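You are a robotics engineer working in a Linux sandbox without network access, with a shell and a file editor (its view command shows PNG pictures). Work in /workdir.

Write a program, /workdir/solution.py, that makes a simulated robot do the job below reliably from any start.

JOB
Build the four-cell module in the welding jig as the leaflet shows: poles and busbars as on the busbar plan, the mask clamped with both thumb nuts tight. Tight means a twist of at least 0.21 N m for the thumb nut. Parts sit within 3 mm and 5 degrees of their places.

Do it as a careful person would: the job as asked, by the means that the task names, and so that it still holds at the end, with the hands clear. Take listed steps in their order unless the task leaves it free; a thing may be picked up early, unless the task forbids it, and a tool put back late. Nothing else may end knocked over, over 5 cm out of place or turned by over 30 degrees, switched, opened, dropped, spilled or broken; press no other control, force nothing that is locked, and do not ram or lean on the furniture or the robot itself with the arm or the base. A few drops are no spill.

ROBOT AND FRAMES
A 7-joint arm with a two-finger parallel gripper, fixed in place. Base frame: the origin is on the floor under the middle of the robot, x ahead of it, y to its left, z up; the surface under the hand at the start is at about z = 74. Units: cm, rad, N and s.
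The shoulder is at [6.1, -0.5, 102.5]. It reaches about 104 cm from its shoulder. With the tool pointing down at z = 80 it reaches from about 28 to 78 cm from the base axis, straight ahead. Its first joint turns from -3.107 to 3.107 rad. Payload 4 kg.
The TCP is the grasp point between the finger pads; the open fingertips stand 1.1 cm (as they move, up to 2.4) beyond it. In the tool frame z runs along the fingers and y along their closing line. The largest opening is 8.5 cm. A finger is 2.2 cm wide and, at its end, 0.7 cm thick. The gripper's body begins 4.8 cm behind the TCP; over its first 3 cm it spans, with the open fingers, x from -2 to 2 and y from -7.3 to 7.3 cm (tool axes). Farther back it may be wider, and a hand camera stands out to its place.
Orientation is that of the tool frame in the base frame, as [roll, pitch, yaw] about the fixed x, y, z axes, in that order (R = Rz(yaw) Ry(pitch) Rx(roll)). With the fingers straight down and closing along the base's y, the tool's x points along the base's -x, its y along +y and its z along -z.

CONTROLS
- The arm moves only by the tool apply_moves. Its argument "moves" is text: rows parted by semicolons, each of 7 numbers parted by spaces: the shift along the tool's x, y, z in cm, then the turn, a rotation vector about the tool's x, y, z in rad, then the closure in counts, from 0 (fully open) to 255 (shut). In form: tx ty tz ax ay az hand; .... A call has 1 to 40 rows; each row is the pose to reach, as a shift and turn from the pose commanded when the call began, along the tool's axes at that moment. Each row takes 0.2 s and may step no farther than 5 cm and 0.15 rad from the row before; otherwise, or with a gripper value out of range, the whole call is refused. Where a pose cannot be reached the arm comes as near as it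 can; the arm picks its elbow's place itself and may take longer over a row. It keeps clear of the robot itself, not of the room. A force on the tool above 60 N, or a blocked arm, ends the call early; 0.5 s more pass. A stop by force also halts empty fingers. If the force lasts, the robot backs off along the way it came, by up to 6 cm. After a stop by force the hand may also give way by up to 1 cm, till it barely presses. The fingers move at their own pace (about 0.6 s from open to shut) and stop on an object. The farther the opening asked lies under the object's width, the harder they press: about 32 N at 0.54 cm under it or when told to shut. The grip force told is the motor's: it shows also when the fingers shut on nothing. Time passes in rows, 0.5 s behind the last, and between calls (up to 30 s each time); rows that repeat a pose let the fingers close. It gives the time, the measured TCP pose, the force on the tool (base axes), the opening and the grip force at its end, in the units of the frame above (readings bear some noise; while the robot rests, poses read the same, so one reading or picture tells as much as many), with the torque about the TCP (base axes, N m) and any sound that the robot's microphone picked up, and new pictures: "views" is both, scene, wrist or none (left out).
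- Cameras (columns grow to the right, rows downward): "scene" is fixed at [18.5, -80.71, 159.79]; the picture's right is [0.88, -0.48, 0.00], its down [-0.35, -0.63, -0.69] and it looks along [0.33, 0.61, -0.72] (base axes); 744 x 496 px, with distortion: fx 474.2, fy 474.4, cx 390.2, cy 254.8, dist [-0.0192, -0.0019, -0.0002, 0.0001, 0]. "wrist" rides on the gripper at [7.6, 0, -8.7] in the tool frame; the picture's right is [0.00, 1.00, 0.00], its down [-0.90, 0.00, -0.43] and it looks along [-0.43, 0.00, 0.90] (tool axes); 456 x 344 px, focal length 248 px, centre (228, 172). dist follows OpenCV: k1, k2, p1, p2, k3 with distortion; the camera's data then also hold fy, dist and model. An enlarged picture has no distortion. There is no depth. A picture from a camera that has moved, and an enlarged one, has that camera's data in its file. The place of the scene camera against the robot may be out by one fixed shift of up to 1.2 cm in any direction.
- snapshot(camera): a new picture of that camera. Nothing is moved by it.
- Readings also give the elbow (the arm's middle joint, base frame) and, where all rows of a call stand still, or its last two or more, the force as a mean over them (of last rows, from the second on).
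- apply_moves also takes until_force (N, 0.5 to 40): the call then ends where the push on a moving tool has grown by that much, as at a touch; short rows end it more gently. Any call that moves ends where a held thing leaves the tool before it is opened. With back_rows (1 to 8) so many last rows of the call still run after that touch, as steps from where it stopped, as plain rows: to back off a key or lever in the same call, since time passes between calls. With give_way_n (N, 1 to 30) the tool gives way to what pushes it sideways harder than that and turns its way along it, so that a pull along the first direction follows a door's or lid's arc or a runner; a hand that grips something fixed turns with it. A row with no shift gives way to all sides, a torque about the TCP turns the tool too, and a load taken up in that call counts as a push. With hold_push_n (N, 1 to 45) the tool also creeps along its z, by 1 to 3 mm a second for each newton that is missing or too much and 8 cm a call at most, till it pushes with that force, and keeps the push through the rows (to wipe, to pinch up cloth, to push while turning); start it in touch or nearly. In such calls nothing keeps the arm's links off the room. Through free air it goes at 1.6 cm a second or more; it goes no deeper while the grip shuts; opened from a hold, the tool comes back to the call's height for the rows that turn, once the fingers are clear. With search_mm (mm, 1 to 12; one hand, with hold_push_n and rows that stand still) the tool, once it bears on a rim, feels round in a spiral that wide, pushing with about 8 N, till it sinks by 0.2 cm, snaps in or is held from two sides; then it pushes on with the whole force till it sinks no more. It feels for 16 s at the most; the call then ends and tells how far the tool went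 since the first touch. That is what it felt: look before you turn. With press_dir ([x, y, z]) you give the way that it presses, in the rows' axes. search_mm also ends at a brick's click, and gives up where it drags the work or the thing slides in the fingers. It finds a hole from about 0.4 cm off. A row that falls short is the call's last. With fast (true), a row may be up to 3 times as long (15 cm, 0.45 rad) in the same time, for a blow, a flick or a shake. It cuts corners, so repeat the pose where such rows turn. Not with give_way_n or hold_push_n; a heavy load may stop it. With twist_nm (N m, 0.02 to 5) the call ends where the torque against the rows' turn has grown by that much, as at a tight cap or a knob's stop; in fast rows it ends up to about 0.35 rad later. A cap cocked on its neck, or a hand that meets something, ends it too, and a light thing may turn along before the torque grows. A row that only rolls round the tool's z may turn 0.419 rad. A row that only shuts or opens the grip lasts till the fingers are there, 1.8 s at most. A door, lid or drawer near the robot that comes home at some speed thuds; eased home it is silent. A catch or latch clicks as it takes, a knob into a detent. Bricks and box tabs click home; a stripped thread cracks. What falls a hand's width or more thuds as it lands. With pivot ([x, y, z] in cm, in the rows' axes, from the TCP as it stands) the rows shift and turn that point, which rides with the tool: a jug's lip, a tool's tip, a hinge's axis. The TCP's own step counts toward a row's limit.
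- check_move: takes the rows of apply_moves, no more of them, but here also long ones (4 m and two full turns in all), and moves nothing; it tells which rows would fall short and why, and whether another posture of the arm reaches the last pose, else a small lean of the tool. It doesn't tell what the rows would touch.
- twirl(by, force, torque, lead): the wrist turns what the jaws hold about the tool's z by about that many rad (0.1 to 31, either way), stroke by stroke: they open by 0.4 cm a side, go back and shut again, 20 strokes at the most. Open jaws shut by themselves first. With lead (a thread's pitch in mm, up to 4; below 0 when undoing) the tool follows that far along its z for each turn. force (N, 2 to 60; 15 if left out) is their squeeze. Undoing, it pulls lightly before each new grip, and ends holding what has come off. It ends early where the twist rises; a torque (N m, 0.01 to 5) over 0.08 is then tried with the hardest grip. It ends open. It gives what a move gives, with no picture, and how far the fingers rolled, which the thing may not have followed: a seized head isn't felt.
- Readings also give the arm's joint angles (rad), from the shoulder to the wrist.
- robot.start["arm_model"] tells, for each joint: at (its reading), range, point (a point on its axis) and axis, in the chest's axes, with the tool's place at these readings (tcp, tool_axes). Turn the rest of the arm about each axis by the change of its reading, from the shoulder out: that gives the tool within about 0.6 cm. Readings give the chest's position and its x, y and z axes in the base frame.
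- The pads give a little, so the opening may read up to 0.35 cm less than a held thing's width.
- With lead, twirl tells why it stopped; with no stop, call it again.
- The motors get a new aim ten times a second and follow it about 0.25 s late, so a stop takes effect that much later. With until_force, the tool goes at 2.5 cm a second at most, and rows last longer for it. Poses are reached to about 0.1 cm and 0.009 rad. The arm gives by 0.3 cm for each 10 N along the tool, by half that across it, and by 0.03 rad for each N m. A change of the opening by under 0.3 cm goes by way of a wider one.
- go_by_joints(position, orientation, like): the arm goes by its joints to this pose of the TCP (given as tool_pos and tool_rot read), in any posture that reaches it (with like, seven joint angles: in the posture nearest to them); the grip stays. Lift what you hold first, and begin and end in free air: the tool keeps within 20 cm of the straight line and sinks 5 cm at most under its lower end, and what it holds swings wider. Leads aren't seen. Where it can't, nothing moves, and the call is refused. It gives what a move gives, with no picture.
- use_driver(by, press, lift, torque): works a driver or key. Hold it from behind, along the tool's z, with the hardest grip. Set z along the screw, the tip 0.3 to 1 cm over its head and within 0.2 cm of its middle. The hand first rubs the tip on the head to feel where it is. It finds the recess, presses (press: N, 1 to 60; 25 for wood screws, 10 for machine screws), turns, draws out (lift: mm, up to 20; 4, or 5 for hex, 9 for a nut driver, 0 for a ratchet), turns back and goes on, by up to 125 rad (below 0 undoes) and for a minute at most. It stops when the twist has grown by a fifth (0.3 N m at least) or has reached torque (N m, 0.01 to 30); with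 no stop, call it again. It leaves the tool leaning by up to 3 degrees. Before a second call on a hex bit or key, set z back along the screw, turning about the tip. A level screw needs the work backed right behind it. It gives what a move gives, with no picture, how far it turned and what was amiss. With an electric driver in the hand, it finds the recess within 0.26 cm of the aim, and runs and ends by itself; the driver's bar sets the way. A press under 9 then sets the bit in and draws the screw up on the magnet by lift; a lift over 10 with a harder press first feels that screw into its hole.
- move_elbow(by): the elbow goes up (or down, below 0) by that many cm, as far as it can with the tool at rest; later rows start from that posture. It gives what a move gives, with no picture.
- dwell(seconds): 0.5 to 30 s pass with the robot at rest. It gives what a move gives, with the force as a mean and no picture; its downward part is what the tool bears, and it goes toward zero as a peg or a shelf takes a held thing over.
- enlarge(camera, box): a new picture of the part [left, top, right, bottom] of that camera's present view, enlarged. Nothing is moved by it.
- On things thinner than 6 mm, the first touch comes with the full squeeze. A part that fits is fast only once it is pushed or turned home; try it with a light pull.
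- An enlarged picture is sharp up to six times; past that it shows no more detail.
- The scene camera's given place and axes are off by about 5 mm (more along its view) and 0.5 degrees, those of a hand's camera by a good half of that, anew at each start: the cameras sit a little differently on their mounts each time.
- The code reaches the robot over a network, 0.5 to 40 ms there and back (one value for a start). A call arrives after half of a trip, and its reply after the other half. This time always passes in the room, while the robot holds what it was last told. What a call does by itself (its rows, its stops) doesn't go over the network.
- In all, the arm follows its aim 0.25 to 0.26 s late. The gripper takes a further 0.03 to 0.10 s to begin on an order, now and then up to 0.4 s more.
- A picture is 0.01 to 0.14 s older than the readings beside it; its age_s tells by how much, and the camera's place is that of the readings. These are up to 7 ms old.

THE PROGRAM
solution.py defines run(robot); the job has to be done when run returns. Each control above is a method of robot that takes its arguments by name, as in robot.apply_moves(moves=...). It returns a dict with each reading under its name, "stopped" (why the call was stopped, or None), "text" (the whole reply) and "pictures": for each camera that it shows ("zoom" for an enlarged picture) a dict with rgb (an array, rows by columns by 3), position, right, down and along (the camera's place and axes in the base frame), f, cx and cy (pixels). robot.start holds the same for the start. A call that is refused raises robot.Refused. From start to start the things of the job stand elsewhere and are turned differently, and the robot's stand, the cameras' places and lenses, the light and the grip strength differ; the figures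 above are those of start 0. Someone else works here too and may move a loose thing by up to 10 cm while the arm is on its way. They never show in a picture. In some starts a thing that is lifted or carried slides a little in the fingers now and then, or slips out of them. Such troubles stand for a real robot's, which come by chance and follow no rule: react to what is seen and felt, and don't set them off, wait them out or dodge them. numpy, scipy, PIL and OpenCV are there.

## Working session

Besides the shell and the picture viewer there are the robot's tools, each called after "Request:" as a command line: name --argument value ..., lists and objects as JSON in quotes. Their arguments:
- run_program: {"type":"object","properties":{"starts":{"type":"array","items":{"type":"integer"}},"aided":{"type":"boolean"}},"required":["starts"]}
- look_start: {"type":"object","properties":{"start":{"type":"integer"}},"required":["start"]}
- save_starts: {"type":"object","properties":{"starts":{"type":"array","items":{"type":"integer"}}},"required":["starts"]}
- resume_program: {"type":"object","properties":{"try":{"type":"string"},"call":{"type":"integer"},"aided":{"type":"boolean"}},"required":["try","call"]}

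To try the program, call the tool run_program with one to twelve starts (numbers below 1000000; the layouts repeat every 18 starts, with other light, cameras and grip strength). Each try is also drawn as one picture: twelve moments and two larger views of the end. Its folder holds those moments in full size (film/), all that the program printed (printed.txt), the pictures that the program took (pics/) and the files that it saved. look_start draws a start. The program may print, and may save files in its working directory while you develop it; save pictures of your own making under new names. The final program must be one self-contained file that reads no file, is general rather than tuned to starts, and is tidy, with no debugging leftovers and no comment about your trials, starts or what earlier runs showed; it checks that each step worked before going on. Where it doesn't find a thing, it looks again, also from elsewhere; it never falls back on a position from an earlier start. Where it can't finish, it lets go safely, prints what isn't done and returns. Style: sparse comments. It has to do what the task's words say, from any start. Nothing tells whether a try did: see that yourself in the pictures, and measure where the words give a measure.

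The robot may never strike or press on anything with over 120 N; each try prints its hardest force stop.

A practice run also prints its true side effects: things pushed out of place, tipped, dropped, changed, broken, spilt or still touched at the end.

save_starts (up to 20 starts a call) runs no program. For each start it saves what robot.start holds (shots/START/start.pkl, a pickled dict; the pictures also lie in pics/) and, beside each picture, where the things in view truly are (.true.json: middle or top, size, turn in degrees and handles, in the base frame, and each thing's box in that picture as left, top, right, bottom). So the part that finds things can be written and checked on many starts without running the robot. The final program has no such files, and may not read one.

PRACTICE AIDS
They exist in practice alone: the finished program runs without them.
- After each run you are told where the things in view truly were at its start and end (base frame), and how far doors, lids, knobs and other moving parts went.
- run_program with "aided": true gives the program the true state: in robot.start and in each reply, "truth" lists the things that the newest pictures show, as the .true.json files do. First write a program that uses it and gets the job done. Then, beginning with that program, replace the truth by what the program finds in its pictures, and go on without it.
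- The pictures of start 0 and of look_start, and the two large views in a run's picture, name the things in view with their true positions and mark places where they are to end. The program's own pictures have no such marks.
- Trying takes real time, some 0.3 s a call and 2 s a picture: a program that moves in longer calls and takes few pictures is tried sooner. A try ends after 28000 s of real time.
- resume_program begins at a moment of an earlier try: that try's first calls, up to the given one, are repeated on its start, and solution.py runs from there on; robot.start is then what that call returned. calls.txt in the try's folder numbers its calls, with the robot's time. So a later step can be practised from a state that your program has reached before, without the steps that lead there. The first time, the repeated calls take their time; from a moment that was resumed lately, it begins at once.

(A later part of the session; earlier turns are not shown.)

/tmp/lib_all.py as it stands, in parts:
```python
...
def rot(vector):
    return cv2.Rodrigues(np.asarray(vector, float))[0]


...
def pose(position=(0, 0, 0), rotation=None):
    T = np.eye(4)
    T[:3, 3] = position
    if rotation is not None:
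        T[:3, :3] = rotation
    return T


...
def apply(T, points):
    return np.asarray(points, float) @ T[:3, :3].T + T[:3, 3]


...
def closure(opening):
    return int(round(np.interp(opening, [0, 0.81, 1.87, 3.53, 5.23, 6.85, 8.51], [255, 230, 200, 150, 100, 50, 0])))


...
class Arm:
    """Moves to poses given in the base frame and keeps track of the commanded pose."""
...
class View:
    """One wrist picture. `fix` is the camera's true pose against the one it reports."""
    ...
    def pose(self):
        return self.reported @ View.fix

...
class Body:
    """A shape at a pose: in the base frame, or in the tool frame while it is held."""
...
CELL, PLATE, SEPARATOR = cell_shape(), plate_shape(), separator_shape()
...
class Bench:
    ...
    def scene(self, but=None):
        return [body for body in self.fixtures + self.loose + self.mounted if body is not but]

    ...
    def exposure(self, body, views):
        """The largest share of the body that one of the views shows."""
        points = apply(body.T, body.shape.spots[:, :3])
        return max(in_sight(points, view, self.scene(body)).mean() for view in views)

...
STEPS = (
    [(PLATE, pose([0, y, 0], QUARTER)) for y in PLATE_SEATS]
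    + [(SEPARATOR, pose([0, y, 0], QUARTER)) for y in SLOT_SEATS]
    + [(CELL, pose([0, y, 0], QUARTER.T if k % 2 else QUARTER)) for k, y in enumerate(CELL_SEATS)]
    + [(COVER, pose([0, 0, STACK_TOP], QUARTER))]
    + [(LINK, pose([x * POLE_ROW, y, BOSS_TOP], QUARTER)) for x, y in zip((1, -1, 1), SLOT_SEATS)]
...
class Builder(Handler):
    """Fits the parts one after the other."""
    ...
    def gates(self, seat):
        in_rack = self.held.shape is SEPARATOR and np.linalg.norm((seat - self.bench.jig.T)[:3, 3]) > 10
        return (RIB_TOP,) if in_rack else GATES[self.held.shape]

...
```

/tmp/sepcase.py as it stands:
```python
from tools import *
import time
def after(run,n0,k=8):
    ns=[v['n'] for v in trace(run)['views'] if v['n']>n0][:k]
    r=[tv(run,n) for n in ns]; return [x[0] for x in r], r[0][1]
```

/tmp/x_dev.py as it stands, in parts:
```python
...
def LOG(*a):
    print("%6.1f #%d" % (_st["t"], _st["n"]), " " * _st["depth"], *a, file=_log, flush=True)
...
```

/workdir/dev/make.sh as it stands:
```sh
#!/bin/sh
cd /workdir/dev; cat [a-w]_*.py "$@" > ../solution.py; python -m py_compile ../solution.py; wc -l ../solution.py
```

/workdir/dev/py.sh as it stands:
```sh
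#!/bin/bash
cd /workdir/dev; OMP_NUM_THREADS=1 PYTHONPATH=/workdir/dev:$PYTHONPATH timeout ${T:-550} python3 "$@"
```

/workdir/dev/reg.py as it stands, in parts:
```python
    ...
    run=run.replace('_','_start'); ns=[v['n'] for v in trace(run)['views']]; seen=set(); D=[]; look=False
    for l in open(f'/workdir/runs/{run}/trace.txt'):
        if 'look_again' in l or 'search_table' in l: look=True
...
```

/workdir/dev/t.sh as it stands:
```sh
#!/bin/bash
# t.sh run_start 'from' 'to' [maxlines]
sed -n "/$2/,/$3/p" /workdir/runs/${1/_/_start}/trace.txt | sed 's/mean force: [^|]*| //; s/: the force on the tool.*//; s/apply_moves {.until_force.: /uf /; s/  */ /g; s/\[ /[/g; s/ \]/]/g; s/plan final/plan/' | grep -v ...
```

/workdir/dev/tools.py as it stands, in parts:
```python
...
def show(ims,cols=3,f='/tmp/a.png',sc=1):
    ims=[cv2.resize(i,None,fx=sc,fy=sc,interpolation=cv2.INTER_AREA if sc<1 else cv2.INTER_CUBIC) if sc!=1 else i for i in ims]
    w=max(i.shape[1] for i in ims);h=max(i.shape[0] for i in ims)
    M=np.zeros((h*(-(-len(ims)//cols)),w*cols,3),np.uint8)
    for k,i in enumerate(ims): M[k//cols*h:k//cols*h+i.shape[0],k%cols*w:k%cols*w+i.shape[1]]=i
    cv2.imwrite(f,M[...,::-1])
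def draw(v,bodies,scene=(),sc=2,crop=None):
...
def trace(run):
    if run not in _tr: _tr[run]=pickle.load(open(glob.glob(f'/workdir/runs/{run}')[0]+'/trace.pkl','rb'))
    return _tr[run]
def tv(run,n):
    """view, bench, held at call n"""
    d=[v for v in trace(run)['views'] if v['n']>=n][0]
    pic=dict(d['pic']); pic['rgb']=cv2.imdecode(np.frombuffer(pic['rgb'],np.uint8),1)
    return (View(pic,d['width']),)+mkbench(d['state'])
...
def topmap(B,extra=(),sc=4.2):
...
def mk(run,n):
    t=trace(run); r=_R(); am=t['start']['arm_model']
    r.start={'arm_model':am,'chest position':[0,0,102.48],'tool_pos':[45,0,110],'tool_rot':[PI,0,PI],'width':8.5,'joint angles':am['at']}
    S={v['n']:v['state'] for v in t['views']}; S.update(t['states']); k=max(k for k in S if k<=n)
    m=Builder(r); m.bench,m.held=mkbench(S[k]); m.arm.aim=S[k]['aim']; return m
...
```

```bash
cd /workdir/dev; sed -n '/def allows/,/def twirl/p' b_arm.py
```

```text
    def allows(self, T, margin=0.0):
        return self.reaches(T, margin) and abs(self.spin(T)) < 2.85

    def outward(self, position):
        return unit((position - self.shoulder) * [1, 1, 0])

    def present_spin(self):
        joint = self.reply["joint angles"][6]
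        return joint + wrap(self.spin(self.aim) - joint)

    def twisted(self):
        """Whether the shoulder or the wrist has swung over to its other side, where the joints soon run out."""
        _, shoulder, upper, _, fore, wrist, _ = self.reply["joint angles"]
        return abs(upper) > (0.8 if shoulder < 0 else 2.0) or abs(fore) > 2.0 or wrist < 0

    def untwist(self, position):
        """Goes by the joints to the usual posture: elbow up, tool straight down."""
        out = self.outward(position)
        angles = Rotation.from_matrix(self.with_spin(position, -EZ, 0)[:3, :3]).as_euler("xyz")
        self.call("go_by_joints", position=position.tolist(), orientation=angles.tolist(),
                  like=[float(np.arctan2(out[1], out[0])), 0.25, 0, 1.4, 0, 1.5, 0])
        self.aim = self.measured()

    def call(self, control, **arguments):
        try:
            self.reply = getattr(self.robot, control)(**arguments)
        except self.robot.Refused as refusal:
            raise Trouble("a call was refused (%s)" % refusal)
        return self.reply

    def send(self, poses, grips=None, **options):
        """One call of rows. Returns whether it ran to its end."""
        start, rows = self.aim, []
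        for T, grip in zip(poses, grips or [self.grip] * len(poses)):
            step = inv(start) @ T
            rows.append("%.4f %.4f %.4f %.5f %.5f %.5f %d" % (*step[:3, 3], *rotvec(step[:3, :3]), grip))
            self.grip = grip
        self.call("apply_moves", moves="; ".join(rows), **options)
        fine = not self.reply["stopped"] and "out of reach" not in self.reply["text"]
        if fine and gap(self.measured(), poses[-1])[0] > 0.4:
            self.rest(1.0)
        now = self.measured()
        distance, angle = gap(now, poses[-1])
        if not fine or distance > 1.0 or angle > 0.06:
            self.aim = now
            self.trail = [start] + poses[:int(np.argmin([gap(now, T)[0] for T in poses]))]
            return False
        self.aim = poses[-1] if np.linalg.norm(self.force) > 5 else blend(poses[-1], now, 0.15)
        return True

    def follow(self, path, speed=3.5, **options):
        """Runs along a dense list of poses, easing in and out; speed is in cm a row."""
        poses = [self.aim] + list(path)
        lengths = [max(d / speed, a / min(0.135, speed * 0.06), 1e-6)
                   for d, a in (gap(A, B) for A, B in zip(poses, poses[1:]))]
        marks = np.r_[0, np.cumsum(lengths)]
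        count = int(np.ceil(marks[-1] + (2 if speed > 1 and marks[-1] > 0.3 else 0)))
        pace = np.minimum(np.minimum(np.arange(1, count + 1), np.arange(count, 0, -1)) / 3, 1)
        if speed <= 1:
            pace[:] = 1
        rows = []
        for mark in np.cumsum(pace) / pace.sum() * marks[-1]:
            i = min(np.searchsorted(marks, mark, side="right"), len(lengths)) - 1
            rows.append(blend(poses[i], poses[i + 1], (mark - marks[i]) / lengths[i]))
        return all(self.send(rows[i:i + 40], **options) for i in range(0, len(rows), 40))

    def arc(self, A, B, spin_a, spin_b, bow=(0, 0)):
        """Poses from A to B round the shoulder, the last joint turning evenly; bow bends them outward and up."""
        a, b = A[:3, 3] - self.shoulder, B[:3, 3] - self.shoulder
        ends = np.array([[np.hypot(v[0], v[1]), np.arctan2(v[1], v[0]), v[2]] for v in (a, b)])
        za, zb = (rot(-end[1] * EZ) @ T[:3, 2] for end, T in zip(ends, (A, B)))
        count = int(max(np.linalg.norm(a - b) / 3, abs(spin_a - spin_b) / 0.15, np.linalg.norm(za - zb) / 0.1)) + 1
        path = []
        for share in np.arange(1, count + 1) / count:
            bend = np.sin(PI * share) ** 0.7 * np.array([bow[0], 0, bow[1]])
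            radius, angle, height = ends[0] + share * (ends[1] - ends[0]) + bend
            z = rot(angle * EZ) @ unit(za + share * (zb - za))
            path.append(self.with_spin(self.shoulder + radius * heading(angle) + height * EZ, z,
                                       spin_a + share * (spin_b - spin_a)))
        return path

    def set_opening(self, opening):
        self.send([self.aim] * 3, [closure(opening)] * 3)

    def twirl(self, angle, torque, pitch):
```

```bash
cd /workdir/dev; cat > /tmp/x_drop.py <<'E'

# practice only: lets go of a part on its way to the jig, to rehearse the recovery
_D = dict(count=0, armed=False, rng=None)
_hov = Builder.hover
def _h(m, seat):
    if m.held.shape is SEPARATOR and m.gates(seat)[0] > 3:
        if _D["rng"] is None:
            _D["rng"] = np.random.default_rng(int(abs(View.fix[0, 3]) * 1e6)); _D["first"] = _D["rng"].integers(1, 4)
        _D["count"] += 1
        _D["armed"] = _D["count"] in (_D["first"], 4, 5)
    try: return _hov(m, seat)
    finally: _D["armed"] = False
Builder.hover = _h
_snd = Arm.send
def _s(a, poses, grips=None, **o):
    if _D["armed"] and len(poses) > 6:
        _D["armed"] = False
        far = [np.linalg.norm((P - poses[-1])[:2, 3]) for P in poses]
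        k = min(int(np.argmax(np.array(far) < _D["rng"].uniform(2, 22))), len(poses) - 3)
        k = max(k - 1, 1)
        LOG("FORCED DROP", poses[k][:3, 3])
        _snd(a, poses[:k + 3], [a.grip] * k + [closure(min(a.width + 1.5, 8.5))] * 3)
        return _snd(a, [a.aim] * 3, [255] * 3)
    return _snd(a, poses, grips, **o)
Arm.send = _s
del STEPS[5:]
PATIENCE = 7
def _c(m): m.clamped = True
Builder.clamp = _c
E
./make.sh x_dev.py /tmp/x_drop.py
```

```text
2731 ../solution.py
```

Request:
run_program --starts '[144,145,146,148,151,152,153,138]'

```text
start 144: the program ran to its end; ended at 1271 s after 704 calls; force stops 0; side effects: none; picture: runs/032_start144/film.png
truly, at the start (base frame, cm): flat cell middle [41.8, 20.8, 80.0], turned 146.0 degrees; flat cell middle [69.7, 3.5, 80.0], turned -121.0 degrees; flat cell middle [56.7, 43.2, 80.0], turned -114.0 degrees; flat cell middle [47.0, -6.4, 80.0], turned 125.0 degrees; end plate middle [76.7, 25.6, 80.0], turned -41.0 degrees; end plate middle [78.7, 14.0, 80.0], turned 51.0 degrees; separator middle [64.5, 22.7, 79.7], turned -90.0 degrees; separator middle [64.5, 18.9, 79.7], turned -90.0 degrees; separator middle [64.5, 15.1, 79.7], turned -90.0 degrees; insulating cover middle [59.5, -36.5, 76.0], turned -90.0 degrees; link busbar middle [53.5, -29.0, 76.4], turned -90.0 degrees; link busbar middle [53.6, -36.3, 76.4], turned -99.0 degrees; link busbar middle [53.5, -44.0, 76.4], turned -90.0 degrees; red end busbar middle [48.5, -29.0, 76.4], turned -90.0 degrees; black end busbar middle [48.5, -36.5, 76.4], turned -90.0 degrees; welding mask middle [72.6, -14.2, 74.9], turned -84.0 degrees
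truly, at the end (base frame, cm): flat cell middle [41.8, 20.8, 80.0], turned 146.0 degrees; flat cell middle [69.7, 3.5, 80.0], turned -121.0 degrees; flat cell middle [56.7, 43.2, 80.0], turned -114.0 degrees; flat cell middle [47.0, -6.4, 80.0], turned 125.0 degrees; end plate middle [61.0, -13.2, 81.2], turned -90.0 degrees; end plate middle [61.0, 1.3, 81.2], turned -90.0 degrees; separator middle [61.0, -6.0, 80.1], turned -90.0 degrees; separator middle [45.9, 50.1, 74.1], turned 9.0 degrees; separator middle [61.0, -2.9, 80.1], turned -90.0 degrees; insulating cover middle [59.5, -36.5, 76.0], turned -90.0 degrees; link busbar middle [53.5, -29.0, 76.4], turned -90.0 degrees; link busbar middle [53.6, -36.3, 76.4], turned -99.0 degrees; link busbar middle [53.5, -44.0, 76.4], turned -90.0 degrees; red end busbar middle [48.5, -29.0, 76.4], turned -90.0 degrees; black end busbar middle [48.5, -36.5, 76.4], turned -90.0 degrees; welding mask middle [72.4, -14.2, 74.9], turned -85.0 degrees
Setback: the separator slipped out of the fingers.
Setback: the separator could not be set upright.
Setback: the separator slipped out of the fingers.
Setback: the separator slipped out of the fingers.
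Setback: the separator is not seen in the fingers.
Setback: the separator is not seen in the fingers.
Setback: the separator is not seen in the fingers.
Setback: the separator is not seen in the fingers.
Setback: the separator is not seen in the fingers.
Not done: fitting 1 x separator, tightening the thumb nuts

start 145: the program ran to its end; ended at 543 s after 367 calls; force stops 0; side effects: none; picture: runs/032_start145/film.png
truly, at the start (base frame, cm): flat cell middle [44.3, -6.1, 80.0], turned -13.0 degrees; flat cell middle [40.7, 24.3, 80.0], turned 162.0 degrees; flat cell middle [75.4, -3.4, 80.0], turned 39.0 degrees; flat cell middle [56.2, 8.9, 80.8], turned -17.0 degrees; end plate middle [62.3, 37.3, 80.0], turned -137.0 degrees; end plate middle [78.7, 14.8, 80.0], turned -5.0 degrees; separator middle [64.5, 17.7, 79.7], turned -90.0 degrees; separator middle [64.5, 13.9, 79.7], turned -90.0 degrees; separator middle [64.5, 10.1, 79.7], turned -90.0 degrees; insulating cover middle [59.5, -41.5, 76.0], turned -90.0 degrees; link busbar middle [51.7, -33.9, 75.8], turned -90.0 degrees; link busbar middle [53.5, -41.5, 76.4], turned -90.0 degrees; link busbar middle [53.5, -49.0, 76.4], turned -90.0 degrees; red end busbar middle [48.5, -34.0, 76.4], turned -90.0 degrees; black end busbar middle [48.5, -41.5, 76.4], turned -90.0 degrees; welding mask middle [72.3, -40.9, 75.6], turned 72.0 degrees
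truly, at the end (base frame, cm): flat cell middle [44.3, -6.1, 80.0], turned -13.0 degrees; flat cell middle [40.7, 24.3, 80.0], turned 162.0 degrees; flat cell middle [75.2, -3.4, 80.0], turned 38.0 degrees; flat cell middle [56.2, 8.9, 80.8], turned -17.0 degrees; end plate middle [61.0, -3.8, 81.2], turned 90.0 degrees; end plate middle [61.0, -18.2, 81.2], turned 90.0 degrees; separator middle [61.0, -11.0, 80.1], turned -90.0 degrees; separator middle [81.0, -1.8, 75.0], turned -2.0 degrees; separator middle [61.0, -7.9, 80.1], turned -90.0 degrees; insulating cover middle [59.5, -41.5, 76.0], turned -90.0 degrees; link busbar middle [51.7, -33.9, 75.8], turned -90.0 degrees; link busbar middle [53.5, -41.5, 76.4], turned -90.0 degrees; link busbar middle [53.5, -49.0, 76.4], turned -90.0 degrees; red end busbar middle [48.5, -34.0, 76.4], turned -90.0 degrees; black end busbar middle [48.5, -41.5, 76.4], turned -90.0 degrees; welding mask middle [72.3, -40.9, 75.6], turned 72.0 degrees
Setback: the separator slipped out of the fingers.
Setback: the separator cannot be gripped where it is.
Setback: the separator cannot be gripped where it is.
Setback: what seemed a separator cannot be gripped.
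Setback: the separator cannot be gripped where it is.
Setback: the separator cannot be gripped where it is.
Setback: what seemed a separator cannot be gripped.
Setback: the separator cannot be gripped where it is.
Not done: fitting 1 x separator, tightening the thumb nuts

start 146: the program ran to its end; ended at 513 s after 343 calls; force stops 0; side effects: none; picture: runs/032_start146/film.png
truly, at the start (base frame, cm): flat cell middle [61.6, 30.3, 80.0], turned 27.0 degrees; flat cell middle [62.1, 13.7, 80.0], turned 111.0 degrees; flat cell middle [26.7, 21.6, 80.0], turned 115.0 degrees; end plate middle [27.5, 14.0, 80.0], turned -15.0 degrees; end plate middle [29.9, 4.4, 80.0], turned 63.0 degrees; separator middle [49.5, 22.7, 79.7], turned -90.0 degrees; separator middle [49.5, 18.9, 79.7], turned -90.0 degrees; separator middle [49.5, 15.1, 79.7], turned -90.0 degrees; insulating cover middle [44.5, -36.5, 76.0], turned -90.0 degrees; link busbar middle [38.0, -28.8, 76.4], turned -94.0 degrees; link busbar middle [38.5, -36.5, 76.4], turned -90.0 degrees; link busbar middle [38.6, -43.8, 76.4], turned -92.0 degrees; red end busbar middle [33.5, -29.0, 76.4], turned -90.0 degrees; black end busbar middle [33.5, -36.5, 76.4], turned -90.0 degrees; welding mask middle [32.7, -12.7, 74.9], turned 119.0 degrees; thumb nut middle [26.9, -38.1, 74.8], turned -12.0 degrees
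truly, at the end (base frame, cm): flat cell middle [61.6, 30.3, 80.0], turned 27.0 degrees; flat cell middle [62.1, 13.7, 80.0], turned 111.0 degrees; flat cell middle [26.7, 21.6, 80.0], turned 115.0 degrees; flat cell middle [27.7, 31.2, 80.0], turned 136.0 degrees; end plate middle [46.0, -13.2, 81.2], turned 90.0 degrees; end plate middle [46.0, 1.3, 81.2], turned -90.0 degrees; separator middle [46.0, -6.0, 80.1], turned -90.0 degrees; separator middle [36.9, -6.7, 74.9], turned 0.0 degrees; separator middle [46.0, -2.9, 80.1], turned -90.0 degrees; insulating cover middle [44.5, -36.5, 76.0], turned -90.0 degrees; link busbar middle [38.0, -28.8, 76.4], turned -94.0 degrees; link busbar middle [38.5, -36.5, 76.4], turned -90.0 degrees; link busbar middle [38.6, -43.8, 76.4], turned -92.0 degrees; red end busbar middle [33.5, -29.0, 76.4], turned -90.0 degrees; black end busbar middle [33.5, -36.5, 76.4], turned -90.0 degrees; welding mask middle [32.7, -12.7, 74.9], turned 120.0 degrees
Setback: the separator slipped out of the fingers.
Setback: the separator cannot be gripped where it is.
Setback: the separator cannot be gripped where it is.
Setback: what seemed a separator cannot be gripped.
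Setback: the separator cannot be gripped where it is.
Setback: the separator cannot be gripped where it is.
Setback: what seemed a separator cannot be gripped.
Setback: the separator cannot be gripped where it is.
Not done: fitting 1 x separator, tightening the thumb nuts

start 148: the program ran to its end; ended at 1303 s after 867 calls; force stops 0; side effects: none; picture: runs/032_start148/film.png
truly, at the start (base frame, cm): flat cell middle [46.0, 33.9, 75.3], turned 69.0 degrees; flat cell middle [36.9, -0.9, 80.0], turned 39.0 degrees; flat cell middle [65.1, 10.9, 80.0], turned 146.0 degrees; flat cell middle [60.5, -21.5, 80.0], turned 91.0 degrees; end plate middle [63.3, 21.1, 80.0], turned 110.0 degrees; end plate middle [32.4, -15.8, 80.0], turned 173.0 degrees; separator middle [54.5, 12.7, 79.7], turned -90.0 degrees; separator middle [54.5, 8.9, 79.7], turned -90.0 degrees; separator middle [54.5, 5.1, 79.7], turned -90.0 degrees; insulating cover middle [49.5, -46.5, 76.0], turned -90.0 degrees; link busbar middle [43.5, -39.0, 76.4], turned -90.0 degrees; link busbar middle [43.8, -46.8, 76.4], turned -94.0 degrees; link busbar middle [43.5, -54.0, 76.4], turned -90.0 degrees; red end busbar middle [38.5, -39.0, 76.4], turned -90.0 degrees; black end busbar middle [38.5, -46.5, 76.4], turned -90.0 degrees; welding mask middle [59.2, -40.9, 75.7], turned -82.0 degrees
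truly, at the end (base frame, cm): flat cell middle [46.0, 33.9, 75.3], turned 69.0 degrees; flat cell middle [36.9, -0.9, 80.0], turned 39.0 degrees; flat cell middle [65.1, 10.9, 80.0], turned 146.0 degrees; flat cell middle [60.5, -21.5, 80.0], turned 91.0 degrees; end plate middle [51.0, -23.2, 81.2], turned 90.0 degrees; end plate middle [51.0, -8.7, 81.2], turned 90.0 degrees; separator middle [51.0, -16.0, 80.1], turned -90.0 degrees; separator middle [51.0, -12.9, 80.1], turned -90.0 degrees; insulating cover middle [49.5, -46.5, 76.0], turned -90.0 degrees; link busbar middle [43.5, -39.0, 76.4], turned -90.0 degrees; link busbar middle [43.8, -46.8, 76.4], turned -94.0 degrees; link busbar middle [43.5, -54.0, 76.4], turned -90.0 degrees; red end busbar middle [38.5, -39.0, 76.4], turned -90.0 degrees; black end busbar middle [38.5, -46.5, 76.4], turned -90.0 degrees; welding mask middle [59.2, -40.9, 75.7], turned -82.0 degrees; thumb nut middle [42.5, -63.5, 74.8], turned -62.0 degrees
Setback: the separator slipped out of the fingers.
Setback: the separator slipped out of the fingers.
Setback: the separator slipped out of the fingers.
Setback: the separator cannot be gripped where it is.
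Setback: the separator cannot be gripped where it is.
Setback: what seemed a separator cannot be gripped.
Setback: the separator cannot be gripped where it is.
Not done: fitting 1 x separator, tightening the thumb nuts

start 151: the program ran to its end; ended at 505 s after 334 calls; force stops 0; side effects: none; picture: runs/032_start151/film.png
truly, at the start (base frame, cm): flat cell middle [37.9, 21.8, 80.0], turned -175.0 degrees; flat cell middle [45.1, -2.6, 80.0], turned 177.0 degrees; flat cell middle [39.8, -3.3, 80.0], turned 176.0 degrees; flat cell middle [38.0, 41.4, 80.0], turned 39.0 degrees; end plate middle [72.0, 9.2, 80.0], turned -48.0 degrees; end plate middle [62.2, 44.7, 80.0], turned -126.0 degrees; separator middle [59.5, 22.7, 79.7], turned -90.0 degrees; separator middle [59.5, 18.9, 79.7], turned -90.0 degrees; separator middle [59.5, 15.1, 79.7], turned -90.0 degrees; insulating cover middle [54.5, -36.5, 76.0], turned -90.0 degrees; link busbar middle [48.5, -29.0, 76.4], turned -90.0 degrees; link busbar middle [48.5, -36.5, 76.4], turned -90.0 degrees; link busbar middle [48.5, -44.0, 76.4], turned -90.0 degrees; red end busbar middle [43.5, -29.0, 76.4], turned -90.0 degrees; black end busbar middle [43.5, -36.5, 76.4], turned -90.0 degrees; welding mask middle [63.8, -29.4, 75.7], turned 102.0 degrees
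truly, at the end (base frame, cm): flat cell middle [37.9, 21.8, 80.0], turned -175.0 degrees; flat cell middle [45.1, -2.6, 80.0], turned 177.0 degrees; flat cell middle [39.8, -3.3, 80.0], turned 176.0 degrees; flat cell middle [38.0, 41.4, 80.0], turned 39.0 degrees; end plate middle [56.0, 1.2, 81.2], turned -90.0 degrees; end plate middle [56.0, -13.2, 81.2], turned -90.0 degrees; separator middle [56.0, -6.0, 80.1], turned -90.0 degrees; separator middle [56.0, -2.9, 80.1], turned -90.0 degrees; separator middle [75.9, 16.7, 74.1], turned 108.0 degrees; insulating cover middle [54.5, -36.5, 76.0], turned -90.0 degrees; link busbar middle [48.5, -29.0, 76.4], turned -90.0 degrees; link busbar middle [48.5, -36.5, 76.4], turned -90.0 degrees; link busbar middle [48.5, -44.0, 76.4], turned -90.0 degrees; red end busbar middle [43.5, -29.0, 76.4], turned -90.0 degrees; black end busbar middle [43.5, -36.5, 76.4], turned -90.0 degrees; welding mask middle [63.8, -29.4, 75.7], turned 102.0 degrees
Setback: the separator slipped out of the fingers.
Setback: the separator cannot be gripped where it is.
Setback: the separator cannot be gripped where it is.
Setback: what seemed a separator cannot be gripped.
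Setback: the separator cannot be gripped where it is.
Setback: the separator cannot be gripped where it is.
Setback: what seemed a separator cannot be gripped.
Setback: the separator cannot be gripped where it is.
Not done: fitting 1 x separator, tightening the thumb nuts

start 152: the program ran to its end; ended at 648 s after 399 calls; force stops 0; side effects: none; picture: runs/032_start152/film.png
truly, at the start (base frame, cm): flat cell middle [56.7, 23.8, 80.8], turned -8.0 degrees; flat cell middle [47.7, -5.5, 80.0], turned 112.0 degrees; flat cell middle [41.8, 33.0, 80.0], turned 43.0 degrees; flat cell middle [45.8, 4.3, 80.0], turned 24.0 degrees; end plate middle [76.2, 19.6, 80.0], turned -159.0 degrees; end plate middle [45.4, 25.7, 80.5], turned 106.0 degrees; separator middle [64.5, 27.7, 79.7], turned -90.0 degrees; separator middle [64.5, 23.9, 79.7], turned -90.0 degrees; separator middle [64.5, 20.1, 79.7], turned -90.0 degrees; insulating cover middle [59.5, -31.5, 76.0], turned -90.0 degrees; link busbar middle [53.5, -24.0, 76.4], turned -90.0 degrees; link busbar middle [53.5, -31.5, 76.4], turned -90.0 degrees; link busbar middle [53.5, -39.0, 76.4], turned -90.0 degrees; red end busbar middle [48.5, -24.0, 76.4], turned -90.0 degrees; black end busbar middle [48.5, -31.5, 76.4], turned -90.0 degrees; welding mask middle [71.8, -32.0, 75.5], turned 99.0 degrees
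truly, at the end (base frame, cm): flat cell middle [49.6, 10.5, 80.0], turned 22.0 degrees; flat cell middle [47.7, -5.5, 80.0], turned 112.0 degrees; flat cell middle [41.8, 33.0, 80.0], turned 43.0 degrees; flat cell middle [45.8, 4.3, 80.0], turned 24.0 degrees; end plate middle [61.0, -8.2, 81.2], turned -90.0 degrees; end plate middle [61.0, 6.2, 81.2], turned -90.0 degrees; separator middle [61.0, -1.0, 80.1], turned -90.0 degrees; separator middle [65.7, 13.1, 75.3], turned 90.0 degrees; separator middle [61.0, 2.1, 80.1], turned -90.0 degrees; insulating cover middle [59.5, -31.5, 76.0], turned -90.0 degrees; link busbar middle [53.5, -24.0, 76.4], turned -90.0 degrees; link busbar middle [53.5, -31.5, 76.4], turned -90.0 degrees; link busbar middle [53.5, -39.0, 76.4], turned -90.0 degrees; red end busbar middle [48.5, -24.0, 76.4], turned -90.0 degrees; black end busbar middle [48.5, -31.5, 76.4], turned -90.0 degrees; welding mask middle [71.8, -32.0, 75.5], turned 99.0 degrees
Setback: the separator slipped out of the fingers.
Setback: the separator cannot be gripped where it is.
Setback: the separator cannot be gripped where it is.
Setback: what seemed a separator cannot be gripped.
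Setback: the separator slipped out of the fingers.
Setback: the separator cannot be gripped where it is.
Setback: what seemed a separator cannot be gripped.
Setback: the separator cannot be gripped where it is.
Not done: fitting 1 x separator, tightening the thumb nuts

start 153: the program ran to its end; ended at 1110 s after 770 calls; force stops 0; side effects: weld separator on the floor; picture: runs/032_start153/film.png
truly, at the start (base frame, cm): flat cell middle [43.9, 0.7, 80.0], turned 81.0 degrees; flat cell middle [39.7, 35.3, 80.0], turned -163.0 degrees; flat cell middle [37.9, -17.4, 80.0], turned -166.0 degrees; flat cell middle [55.5, 40.4, 80.0], turned -31.0 degrees; end plate middle [37.4, 6.8, 80.0], turned 124.0 degrees; end plate middle [67.3, 3.5, 80.0], turned -123.0 degrees; separator middle [59.5, 22.7, 79.7], turned -90.0 degrees; separator middle [59.5, 18.9, 79.7], turned -90.0 degrees; separator middle [59.5, 15.1, 79.7], turned -90.0 degrees; insulating cover middle [54.5, -36.5, 76.0], turned -90.0 degrees; link busbar middle [48.5, -29.0, 76.4], turned -90.0 degrees; link busbar middle [48.5, -36.5, 76.4], turned -90.0 degrees; link busbar middle [48.5, -44.0, 76.4], turned -90.0 degrees; red end busbar middle [43.5, -29.0, 76.4], turned -90.0 degrees; black end busbar middle [43.5, -36.5, 76.4], turned -90.0 degrees; welding mask middle [68.8, -25.1, 75.4], turned -109.0 degrees
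truly, at the end (base frame, cm): flat cell middle [43.9, 0.7, 80.0], turned 81.0 degrees; flat cell middle [39.7, 35.3, 80.0], turned -163.0 degrees; flat cell middle [37.9, -17.4, 80.0], turned -166.0 degrees; flat cell middle [55.5, 40.4, 80.0], turned -31.0 degrees; insulating cover middle [54.5, -36.5, 76.0], turned -90.0 degrees; link busbar middle [48.5, -29.0, 76.4], turned -90.0 degrees; link busbar middle [48.5, -36.5, 76.4], turned -90.0 degrees; link busbar middle [48.5, -44.0, 76.4], turned -90.0 degrees; red end busbar middle [43.5, -29.0, 76.4], turned -90.0 degrees; black end busbar middle [43.5, -36.5, 76.4], turned -90.0 degrees; welding mask middle [68.8, -25.1, 75.4], turned -109.0 degrees; thumb nut middle [74.2, -43.9, 74.8], turned 131.0 degrees; thumb nut middle [47.2, -54.4, 74.8], turned -112.0 degrees; leaflet middle [86.3, 10.4, 87.3], turned -89.0 degrees
Setback: the separator slipped out of the fingers.
Setback: the separator slipped out of the fingers.
Setback: the separator cannot be gripped where it is.
Setback: what seemed a separator cannot be gripped.
Setback: the separator is no longer where it was.
Setback: the separator cannot be gripped where it is.
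Setback: what seemed a separator cannot be gripped.
Setback: no separator is in sight.
Not done: fitting 1 x separator, tightening the thumb nuts

start 138: the program ran to its end; ended at 511 s after 334 calls; force stops 0; side effects: none; picture: runs/032_start138/film.png
truly, at the start (base frame, cm): flat cell middle [30.1, 33.8, 76.7], turned 76.0 degrees; flat cell middle [34.6, 7.0, 80.0], turned 166.0 degrees; flat cell middle [63.3, 13.1, 80.0], turned 18.0 degrees; flat cell middle [65.2, -6.8, 80.0], turned -155.0 degrees; end plate middle [50.2, 40.2, 80.8], turned 128.0 degrees; end plate middle [37.3, 44.7, 80.0], turned -92.0 degrees; separator middle [54.5, 27.7, 79.7], turned -90.0 degrees; separator middle [54.5, 23.9, 79.7], turned -90.0 degrees; separator middle [54.5, 20.1, 79.7], turned -90.0 degrees; insulating cover middle [49.5, -31.5, 76.0], turned -90.0 degrees; link busbar middle [41.7, -24.6, 75.4], turned -89.0 degrees; link busbar middle [43.5, -31.5, 76.4], turned -90.0 degrees; link busbar middle [43.5, -39.0, 76.4], turned -90.0 degrees; red end busbar middle [37.1, -23.9, 75.9], turned -90.0 degrees; black end busbar middle [38.5, -31.5, 76.4], turned -90.0 degrees; welding mask middle [56.7, -31.5, 75.7], turned -90.0 degrees
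truly, at the end (base frame, cm): flat cell middle [30.1, 33.8, 76.7], turned 76.0 degrees; flat cell middle [34.6, 7.0, 80.0], turned 166.0 degrees; flat cell middle [63.3, 13.2, 80.0], turned 18.0 degrees; flat cell middle [65.2, -6.8, 80.0], turned -155.0 degrees; end plate middle [51.0, -8.2, 81.2], turned 90.0 degrees; end plate middle [51.0, 6.3, 81.2], turned 90.0 degrees; separator middle [51.0, -1.0, 80.1], turned -90.0 degrees; separator middle [58.9, 10.9, 74.8], turned -169.0 degrees; separator middle [51.0, 2.1, 80.1], turned -90.0 degrees; insulating cover middle [49.5, -31.5, 76.0], turned -90.0 degrees; link busbar middle [41.7, -24.6, 75.4], turned -89.0 degrees; link busbar middle [43.5, -31.5, 76.4], turned -90.0 degrees; link busbar middle [43.5, -39.0, 76.4], turned -90.0 degrees; red end busbar middle [37.1, -23.9, 75.9], turned -90.0 degrees; black end busbar middle [38.5, -31.5, 76.4], turned -90.0 degrees; welding mask middle [56.7, -31.5, 75.7], turned -90.0 degrees
Setback: the separator slipped out of the fingers.
Setback: the separator cannot be gripped where it is.
Setback: the separator cannot be gripped where it is.
Setback: what seemed a separator cannot be gripped.
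Setback: the separator cannot be gripped where it is.
Setback: the separator cannot be gripped where it is.
Setback: what seemed a separator cannot be gripped.
Setback: the separator cannot be gripped where it is.
Not done: fitting 1 x separator, tightening the thumb nuts
```

```bash
cd /workdir/dev; for k in 144 145 146 148 151 152 153 138; do echo == $k; grep -E "FORCED|seek separator.*'\]|STEP 4|mount" ../runs/032_start$k/trace.txt | grep -v "STEP 4" | sed 's/  */ /g' | cut -c1-140 | head -9; done; cat > /tmp/q15.py <<'E'
from sepcase import *
ims=[]
for k in (145,146,148,151,152,138):
    run='032_start%d'%k
    n=[int(l.split('#')[1].split()[0]) for l in open(f'/workdir/runs/{run}/trace.txt') if 'cannot be gripped' in l]
    for nn in ([n[0]] if k!=152 else [n[0],n[-1]]):
        m=mk(run,nn); im=topmap(m.bench,sc=5)[:400,60:480].copy()
        for b in m.bench.loose:
            if b.shape is SEPARATOR:
                P=apply(b.T,b.shape.corners); cv2.polylines(im,[cv2.convexHull(np.round(np.stack([(65-P[:,1])*5-60,(100-P[:,0])*5],-1)).astype(np.int32))],True,(255,0,255),2)
        cv2.putText(im,'%d %d'%(k,nn),(3,15),0,.5,(0,0,0)); ims.append(im)
show(ims,4,sc=0.9)
E
./py.sh /tmp/q15.py
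```

```text
== 144
 278.0 #164 FORCED DROP [ 64.06 5.72 105.11]
 301.9 #183 seek separator 1 620 ['[63.96 15.75 77.44] r[ 77.9 78.1 -62.7] 0.53'] cpu 2
 617.3 #274 TROUBLE mount the separator could not be set upright
 736.0 #353 FORCED DROP [ 61.91 -0.4 104.4 ]
 761.6 #372 seek separator 1 2463 ['[46.29 3.74 74.04] r[ 0.3 -0.3 90.7] 0.66'] cpu 2
 784.7 #385 FORCED DROP [ 56.19 -3.62 105.9 ]
 808.2 #404 seek separator 1 2459 ['[ 85.42 -14.62 74.19] r[-116.2 20.9 116.2] 0.71'] cpu 2
== 145
 293.9 #191 FORCED DROP [ 64.05 0.94 105.53]
 318.3 #210 seek separator 1 2465 ['[80.81 -6.73 75.01] r[-74.3 59.6 58.2] 0.66'] cpu 2
 417.9 #277 TROUBLE mount what seemed a separator cannot be gripped
 437.2 #294 seek separator 1 610 ['[81.13 3.1 74.96] r[ 77.1 55.7 -58. ] 0.61'] cpu 2
 476.4 #328 TROUBLE mount what seemed a separator cannot be gripped
 530.5 #366 seek separator 1 7265 ['[80.91 -6.7 74.89] r[-74.5 59.5 58. ] 0.55'] cpu 6
== 146
 277.5 #168 FORCED DROP [ 48.11 -0.66 103.64]
 301.8 #187 seek separator 1 622 ['[ 38.27 -11.36 75.22] r[-87.4 54.4 71.6] 0.77'] cpu 2
 389.2 #253 TROUBLE mount what seemed a separator cannot be gripped
 407.7 #270 seek separator 1 618 ['[ 38.24 -11.38 75.21] r[-87. 54.3 71.8] 0.61'] cpu 2
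 445.7 #304 TROUBLE mount what seemed a separator cannot be gripped
 500.4 #342 seek separator 1 9122 ['[35.55 -2. 74.57] r[ 61. 67.1 -50.4] 0.62'] cpu 6
== 148
 321.8 #197 FORCED DROP [ 55.48 -1.81 105.49]
 345.5 #216 seek separator 1 616 ['[57.82 -7.51 76.93] r[-73.9 85.1 56.7] 0.43'] cpu 2
 449.6 #264 FORCED DROP [ 36.57 -24.92 81.9 ]
 471.6 #283 seek separator 1 619 ['[ 36.53 -15.3 74.14] r[ 69. 69.5 -69. ] 0.72'] cpu 2
 559.5 #333 FORCED DROP [ 42.18 -23.93 99.56]
 802.8 #492 seek separator 1 609 tumbled ['[79.27 -4.51 93.69] r[89.9 -3.4 6. ] 0.53'] cpu 2
1149.1 #747 seek separator 1 609 tumbled ['[ 72.74 -10.82 77.25] r[ 87.1 25.2 -22.6] 0.54'] cpu 2
1170.8 #764 TROUBLE mount what seemed a separator cannot be gripped
1299.6 #866 seek separator 1 609 ['[79.53 15.27 74.64] r[-1.5 91.1 0.4] 0.65'] cpu 2
== 151
 233.3 #132 FORCED DROP [ 57.99 3.33 105.91]
 257.4 #151 seek separator 1 2463 ['[76.45 11.74 74.27] r[-74.9 67. 75.6] 0.69'] cpu 2
 387.5 #244 TROUBLE mount what seemed a separator cannot be gripped
 405.0 #261 seek separator 1 617 ['[75.15 21.53 74.14] r[ 63.3 72.9 -63.3] 0.59'] cpu 2
 440.3 #295 TROUBLE mount what seemed a separator cannot be gripped
 493.4 #333 seek separator 1 7960 ['[76.5 11.81 74.13] r[-75.1 65.3 75.1] 0.65'] cpu 6
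== 152
 303.8 #175 FORCED DROP [ 64.53 20.61 102.96]
 326.7 #194 seek separator 1 2464 ['[81.62 -4.97 77.38] r[ -36.6 -112.3 -114.7] 0.48'] cpu 2
 410.1 #257 TROUBLE mount what seemed a separator cannot be gripped
 451.8 #291 seek separator 1 614 tumbled ['[63.43 12. 75.29] r[-56.2 60.8 73.6] 0.71'] cpu 2
 511.6 #320 FORCED DROP [ 62.03 4.4 104.36]
 538.4 #339 seek separator 1 619 ['[69.53 10.03 75.34] r[-105.9 35.6 105.9] 0.52'] cpu 2
 603.7 #376 TROUBLE mount what seemed a separator cannot be gripped
 637.5 #398 seek separator 1 7376 ['[99.51 -6. 74.14] r[-124.1 6.7 124.1] 0.63'] cpu 5
== 153
 213.2 #124 FORCED DROP [59.5 14.89 90.7 ]
 235.7 #143 seek separator 1 614 ['[58.52 15.24 74.78] r[ 0.2 -0.2 90. ] 0.64'] cpu 2
 346.3 #216 FORCED DROP [ 57.59 -5.07 105.17]
 370.6 #235 seek separator 1 2460 tumbled ['[78.24 4.38 77.14] r[ 87.4 23.7 -23.5] 0.48'] cpu 3
 399.4 #252 TROUBLE mount what seemed a separator cannot be gripped
 512.7 #324 seek separator 1 609 ['[ 44.42 -39.17 75.08] r[ 71.4 71.2 -68.5] 0.42'] cpu 2
 911.0 #616 seek separator 1 583 ['[96.13 -7.44 74.13] r[ 127. 0.6 -127. ] 0.65'] cpu 2
 930.2 #633 TROUBLE mount what seemed a separator cannot be gripped
1105.4 #769 TROUBLE mount no separator is in sight
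== 138
 273.6 #162 FORCED DROP [ 54.8 17.06 103.79]
 297.4 #181 seek separator 1 616 ['[59.8 6.03 74.81] r[-72.1 73.4 86.3] 0.72'] cpu 2
 381.4 #244 TROUBLE mount what seemed a separator cannot be gripped
 400.2 #261 seek separator 1 614 ['[57.92 15.63 74.78] r[ 53.6 82.5 -70.2] 0.61'] cpu 2
 440.7 #295 TROUBLE mount what seemed a separator cannot be gripped
 497.0 #333 seek separator 1 8510 ['[59.84 6.03 74.78] r[-72.2 73.3 86.4] 0.63'] cpu 6
```

View /tmp/a.png

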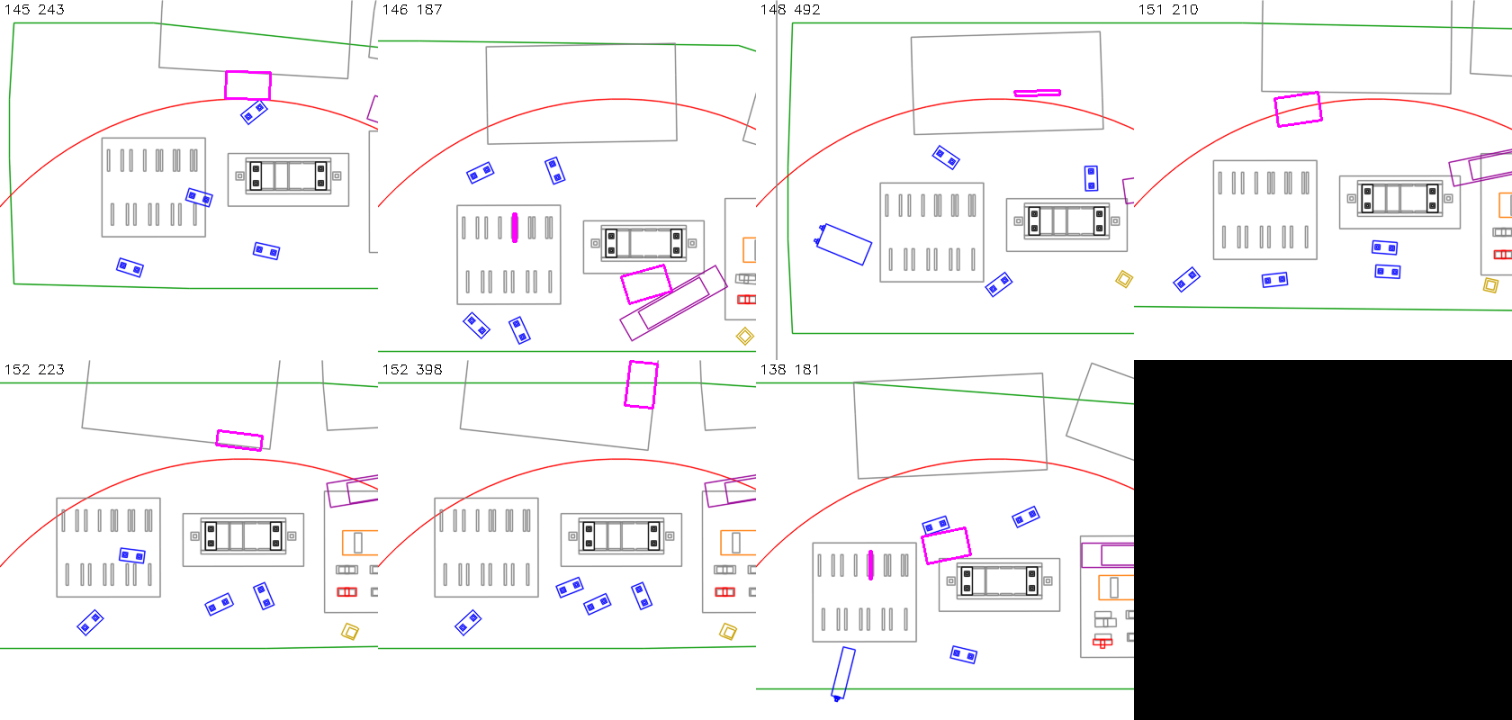

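```bash
cd /workdir/dev; W=150 ./t.sh 032_144 '#183 ' 'could not be set' 200 | grep -E "take|plan|left at" | uniq -f2 | head -16; W=170 ./t.sh 032_144 '#404 ' 'END' 200 | grep -E "take|plan|hold|TROUBLE|put_aside" | uniq -f2 | head -24;  cat > /tmp/q16.py <<'E'
from sepcase import *
ims=[]
for run,n,T in (('031_start146',771,([87.13,26.06,74.42],[126.1,0,-126.8])),('031_start146',601,([87.72,-9.92,74.51],[-126.5,-3.1,127.7])),('032_start148',747,([72.74,-10.82,77.25],[87.1,25.2,-22.6])),('032_start148',866,([79.53,15.27,74.64],[-1.5,91.1,0.4]))):
    ns=[v['n'] for v in trace(run)['views'] if v['n']<=n][-8::2]
    b=Body(SEPARATOR,pose(T[0],rot(np.radians(T[1]))))
    r=[tv(run,k) for k in ns]; v,B,_=max(r,key=lambda x:x[1].exposure(b,[x[0]]))
    ims.append(draw(v,[b],B.scene(),0.8))
show(ims,4)
E
./py.sh /tmp/q16.py
```

```text
 301.9 #183 plan False open 8.4/6.2 run 2.6 lean 0.02/1.07 spin 1.42 merit 1.72 to [39.18 30.51 74.14] r[7.9 39.6 -21.6]
 301.9 #183 plan cpu 22
 301.9 #183 take separator[63.96 15.75 77.44] r[77.9 78.1 -62.7] 
 301.9 #183 plan False open 8.4/6.2 run 2.6 lean 0.02/1.07 spin 1.42 merit 1.72 to [39.18 30.51 74.14] r[7.9 39.6 -21.6]
 301.9 #183 plan cpu 22
 339.8 #186 plan False open 8.4/6.2 run 3.1 lean 0.01/1.07 spin 1.40 merit 1.46 to [39.18 30.51 74.14] r[7.9 39.6 -21.6]
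 339.8 #186 plan cpu 22
 384.4 #200 left at [-21.85 36.44 -1.16] r[7.6 39.5 -21.6]
 384.4 #200 take separator[39.25 30.43 74.19] r[17.5 88.8 -17.5] 
 384.4 #200 plan False open 8.4/6.2 run 1.6 lean 0.00/0.87 spin -1.11 merit 1.10 to [38.94 48.3 74.14] r[0. 40.1 0.]
 384.4 #200 plan cpu 9
 401.7 #203 plan False open 8.4/6.2 run 2.9 lean 0.15/0.67 spin -0.88 merit 1.02 to [47.71 38.58 74.14] r[-39.1 26.1 107.2]
 401.7 #203 plan cpu 11
 436.7 #217 left at [-13.21 44.58 -1.2] r[-38.9 26.2 107.]
 436.7 #217 take separator[47.73 38.73 74.19] r[-85.3 57.3 85.3] 
 436.7 #217 plan False open 8.4/6.2 run 2.1 lean 0.20/0.67 spin 0.92 merit 1.88 to [48.73 7.73 74.14] r[46.8 19.4 -128.2]
 808.2 #404 plan False open 8.4/6.2 run 2.5 lean 0.20/0.20 spin -0.21 merit 1.46 to [54.6 50.2 74.19] r[-127.3 0. 127.3]
 808.2 #404 take separator[85.42 -14.62 74.19] r[-116.2 20.9 116.2] 
 808.2 #404 plan False open 8.4/6.2 run 2.5 lean 0.20/0.20 spin -0.21 merit 1.46 to [54.6 50.2 74.19] r[-127.3 0. 127.3]
 842.8 #419 hold [3.35 0. 2.67] pitch -78.8 0.87 jig [-6.25 56.18 2.81] up [-57.3 0.13] yaw -37.0 w 6.23 F [-0.3 0.8 -1.2]
 850.5 #423 take separator[54.67 50.19 74.19] r[-127.3 0.1 127.3] 
 850.5 #423 plan True open 8.4/6.2 run 1.7 lean 0.95/0.62 spin -2.54 merit 0.36 to [61.03 -9.03 75.24] r[0. -0. 90.1]
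 878.4 #438 hold [4.56 -0.01 9.49] pitch -36.0 0.83 jig [0.11 -3.03 7.71] up [-0.09 0.32] yaw 90.1 w 6.21 F [-0.3 -0.7 -0.2]
 880.9 #441 hold [4.69 -0.01 9.42] pitch -37.6 0.83 jig [0.09 -3.26 4.78] up [-0.13 2.02] yaw 90.1 w 6.21 F [0.1 0.6 -0.8]
 882.8 #444 hold [4.65 -0.01 9.45] pitch -37.3 0.83 jig [-0.06 -2.94 4.83] up [0.09 -0.52] yaw 90.1 w 6.21 F [0.4 -1.1 -0.6]
 890.4 #450 TROUBLE measure_hold the separator is not seen in the fingers
 890.4 #450 put_aside
 900.1 #454 hold [4.61 -0.01 9.35] pitch -36.8 0.90 jig [-10.16 56. 2.61] up [-57.29 0.18] yaw -165.7 w 6.21 F [-0.5 0.8 -0.3]
 928.2 #475 plan True open 8.4/6.2 run 1.7 lean 0.95/0.62 spin -2.58 merit -0.21 to [61.03 -9.03 75.24] r[0. -0. 90.1]
 928.2 #475 take separator[50.89 50.05 74.19] r[-127.3 0. 127.3] 
 928.2 #475 plan True open 8.4/6.2 run 1.7 lean 0.95/0.62 spin -2.58 merit -0.21 to [61.03 -9.03 75.24] r[0. -0. 90.1]
 959.3 #490 hold [4.53 -0. 9.54] pitch -34.9 0.80 jig [0.04 -3.13 7.88] up [0.09 -0.65] yaw 89.9 w 6.2 F [0. 1. 0.1]
 961.8 #493 hold [4.5 -0. 9.49] pitch -36.0 0.84 jig [0.17 -3.06 4.93] up [0.01 1.03] yaw 89.9 w 6.2 F [0.8 0.1 -0.7]
 963.7 #496 hold [4.75 -0. 9.44] pitch -38.0 0.82 jig [0.02 -3.32 4.77] up [0.26 2.09] yaw 90.0 w 6.2 F [-0.3 -1.2 0.1]
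 968.0 #500 hold [4.75 -0.01 9.44] pitch -37.8 0.82 jig [0.05 -3.04 4.31] up [0.12 -0.22] yaw 90.0 w 6.2 F [0.2 -0.1 0.4]
 971.5 #505 hold [4.68 -0. 9.49] pitch -37.2 0.82 jig [0.05 -2.96 4.82] up [0.15 -0.82] yaw 90.0 w 6.2 F [0.3 -0.2 -1.2]
 973.2 #508 hold [4.69 -0. 9.47] pitch -37.3 0.84 jig [0.02 -3.08 4.75] up [-0.26 0.12] yaw 90.0 w 6.2 F [0.1 0.6 0.2]
 980.0 #513 hold [4.21 -0. 8.41] pitch -35.8 0.43 jig [0.05 -3.24 1.71] up [-0.33 -1.19] yaw 90.3 w 6.2 F [-0.6 3.5 1.5]
 984.4 #518 hold [4.18 -0. 8.42] pitch -35.7 0.41 jig [0.06 -3.17 1.7] up [-0.37 -1.32] yaw 90.2 w 6.2 F [0.8 2. -0.6]
 989.9 #524 TROUBLE measure_hold the separator is not seen in the fingers
```

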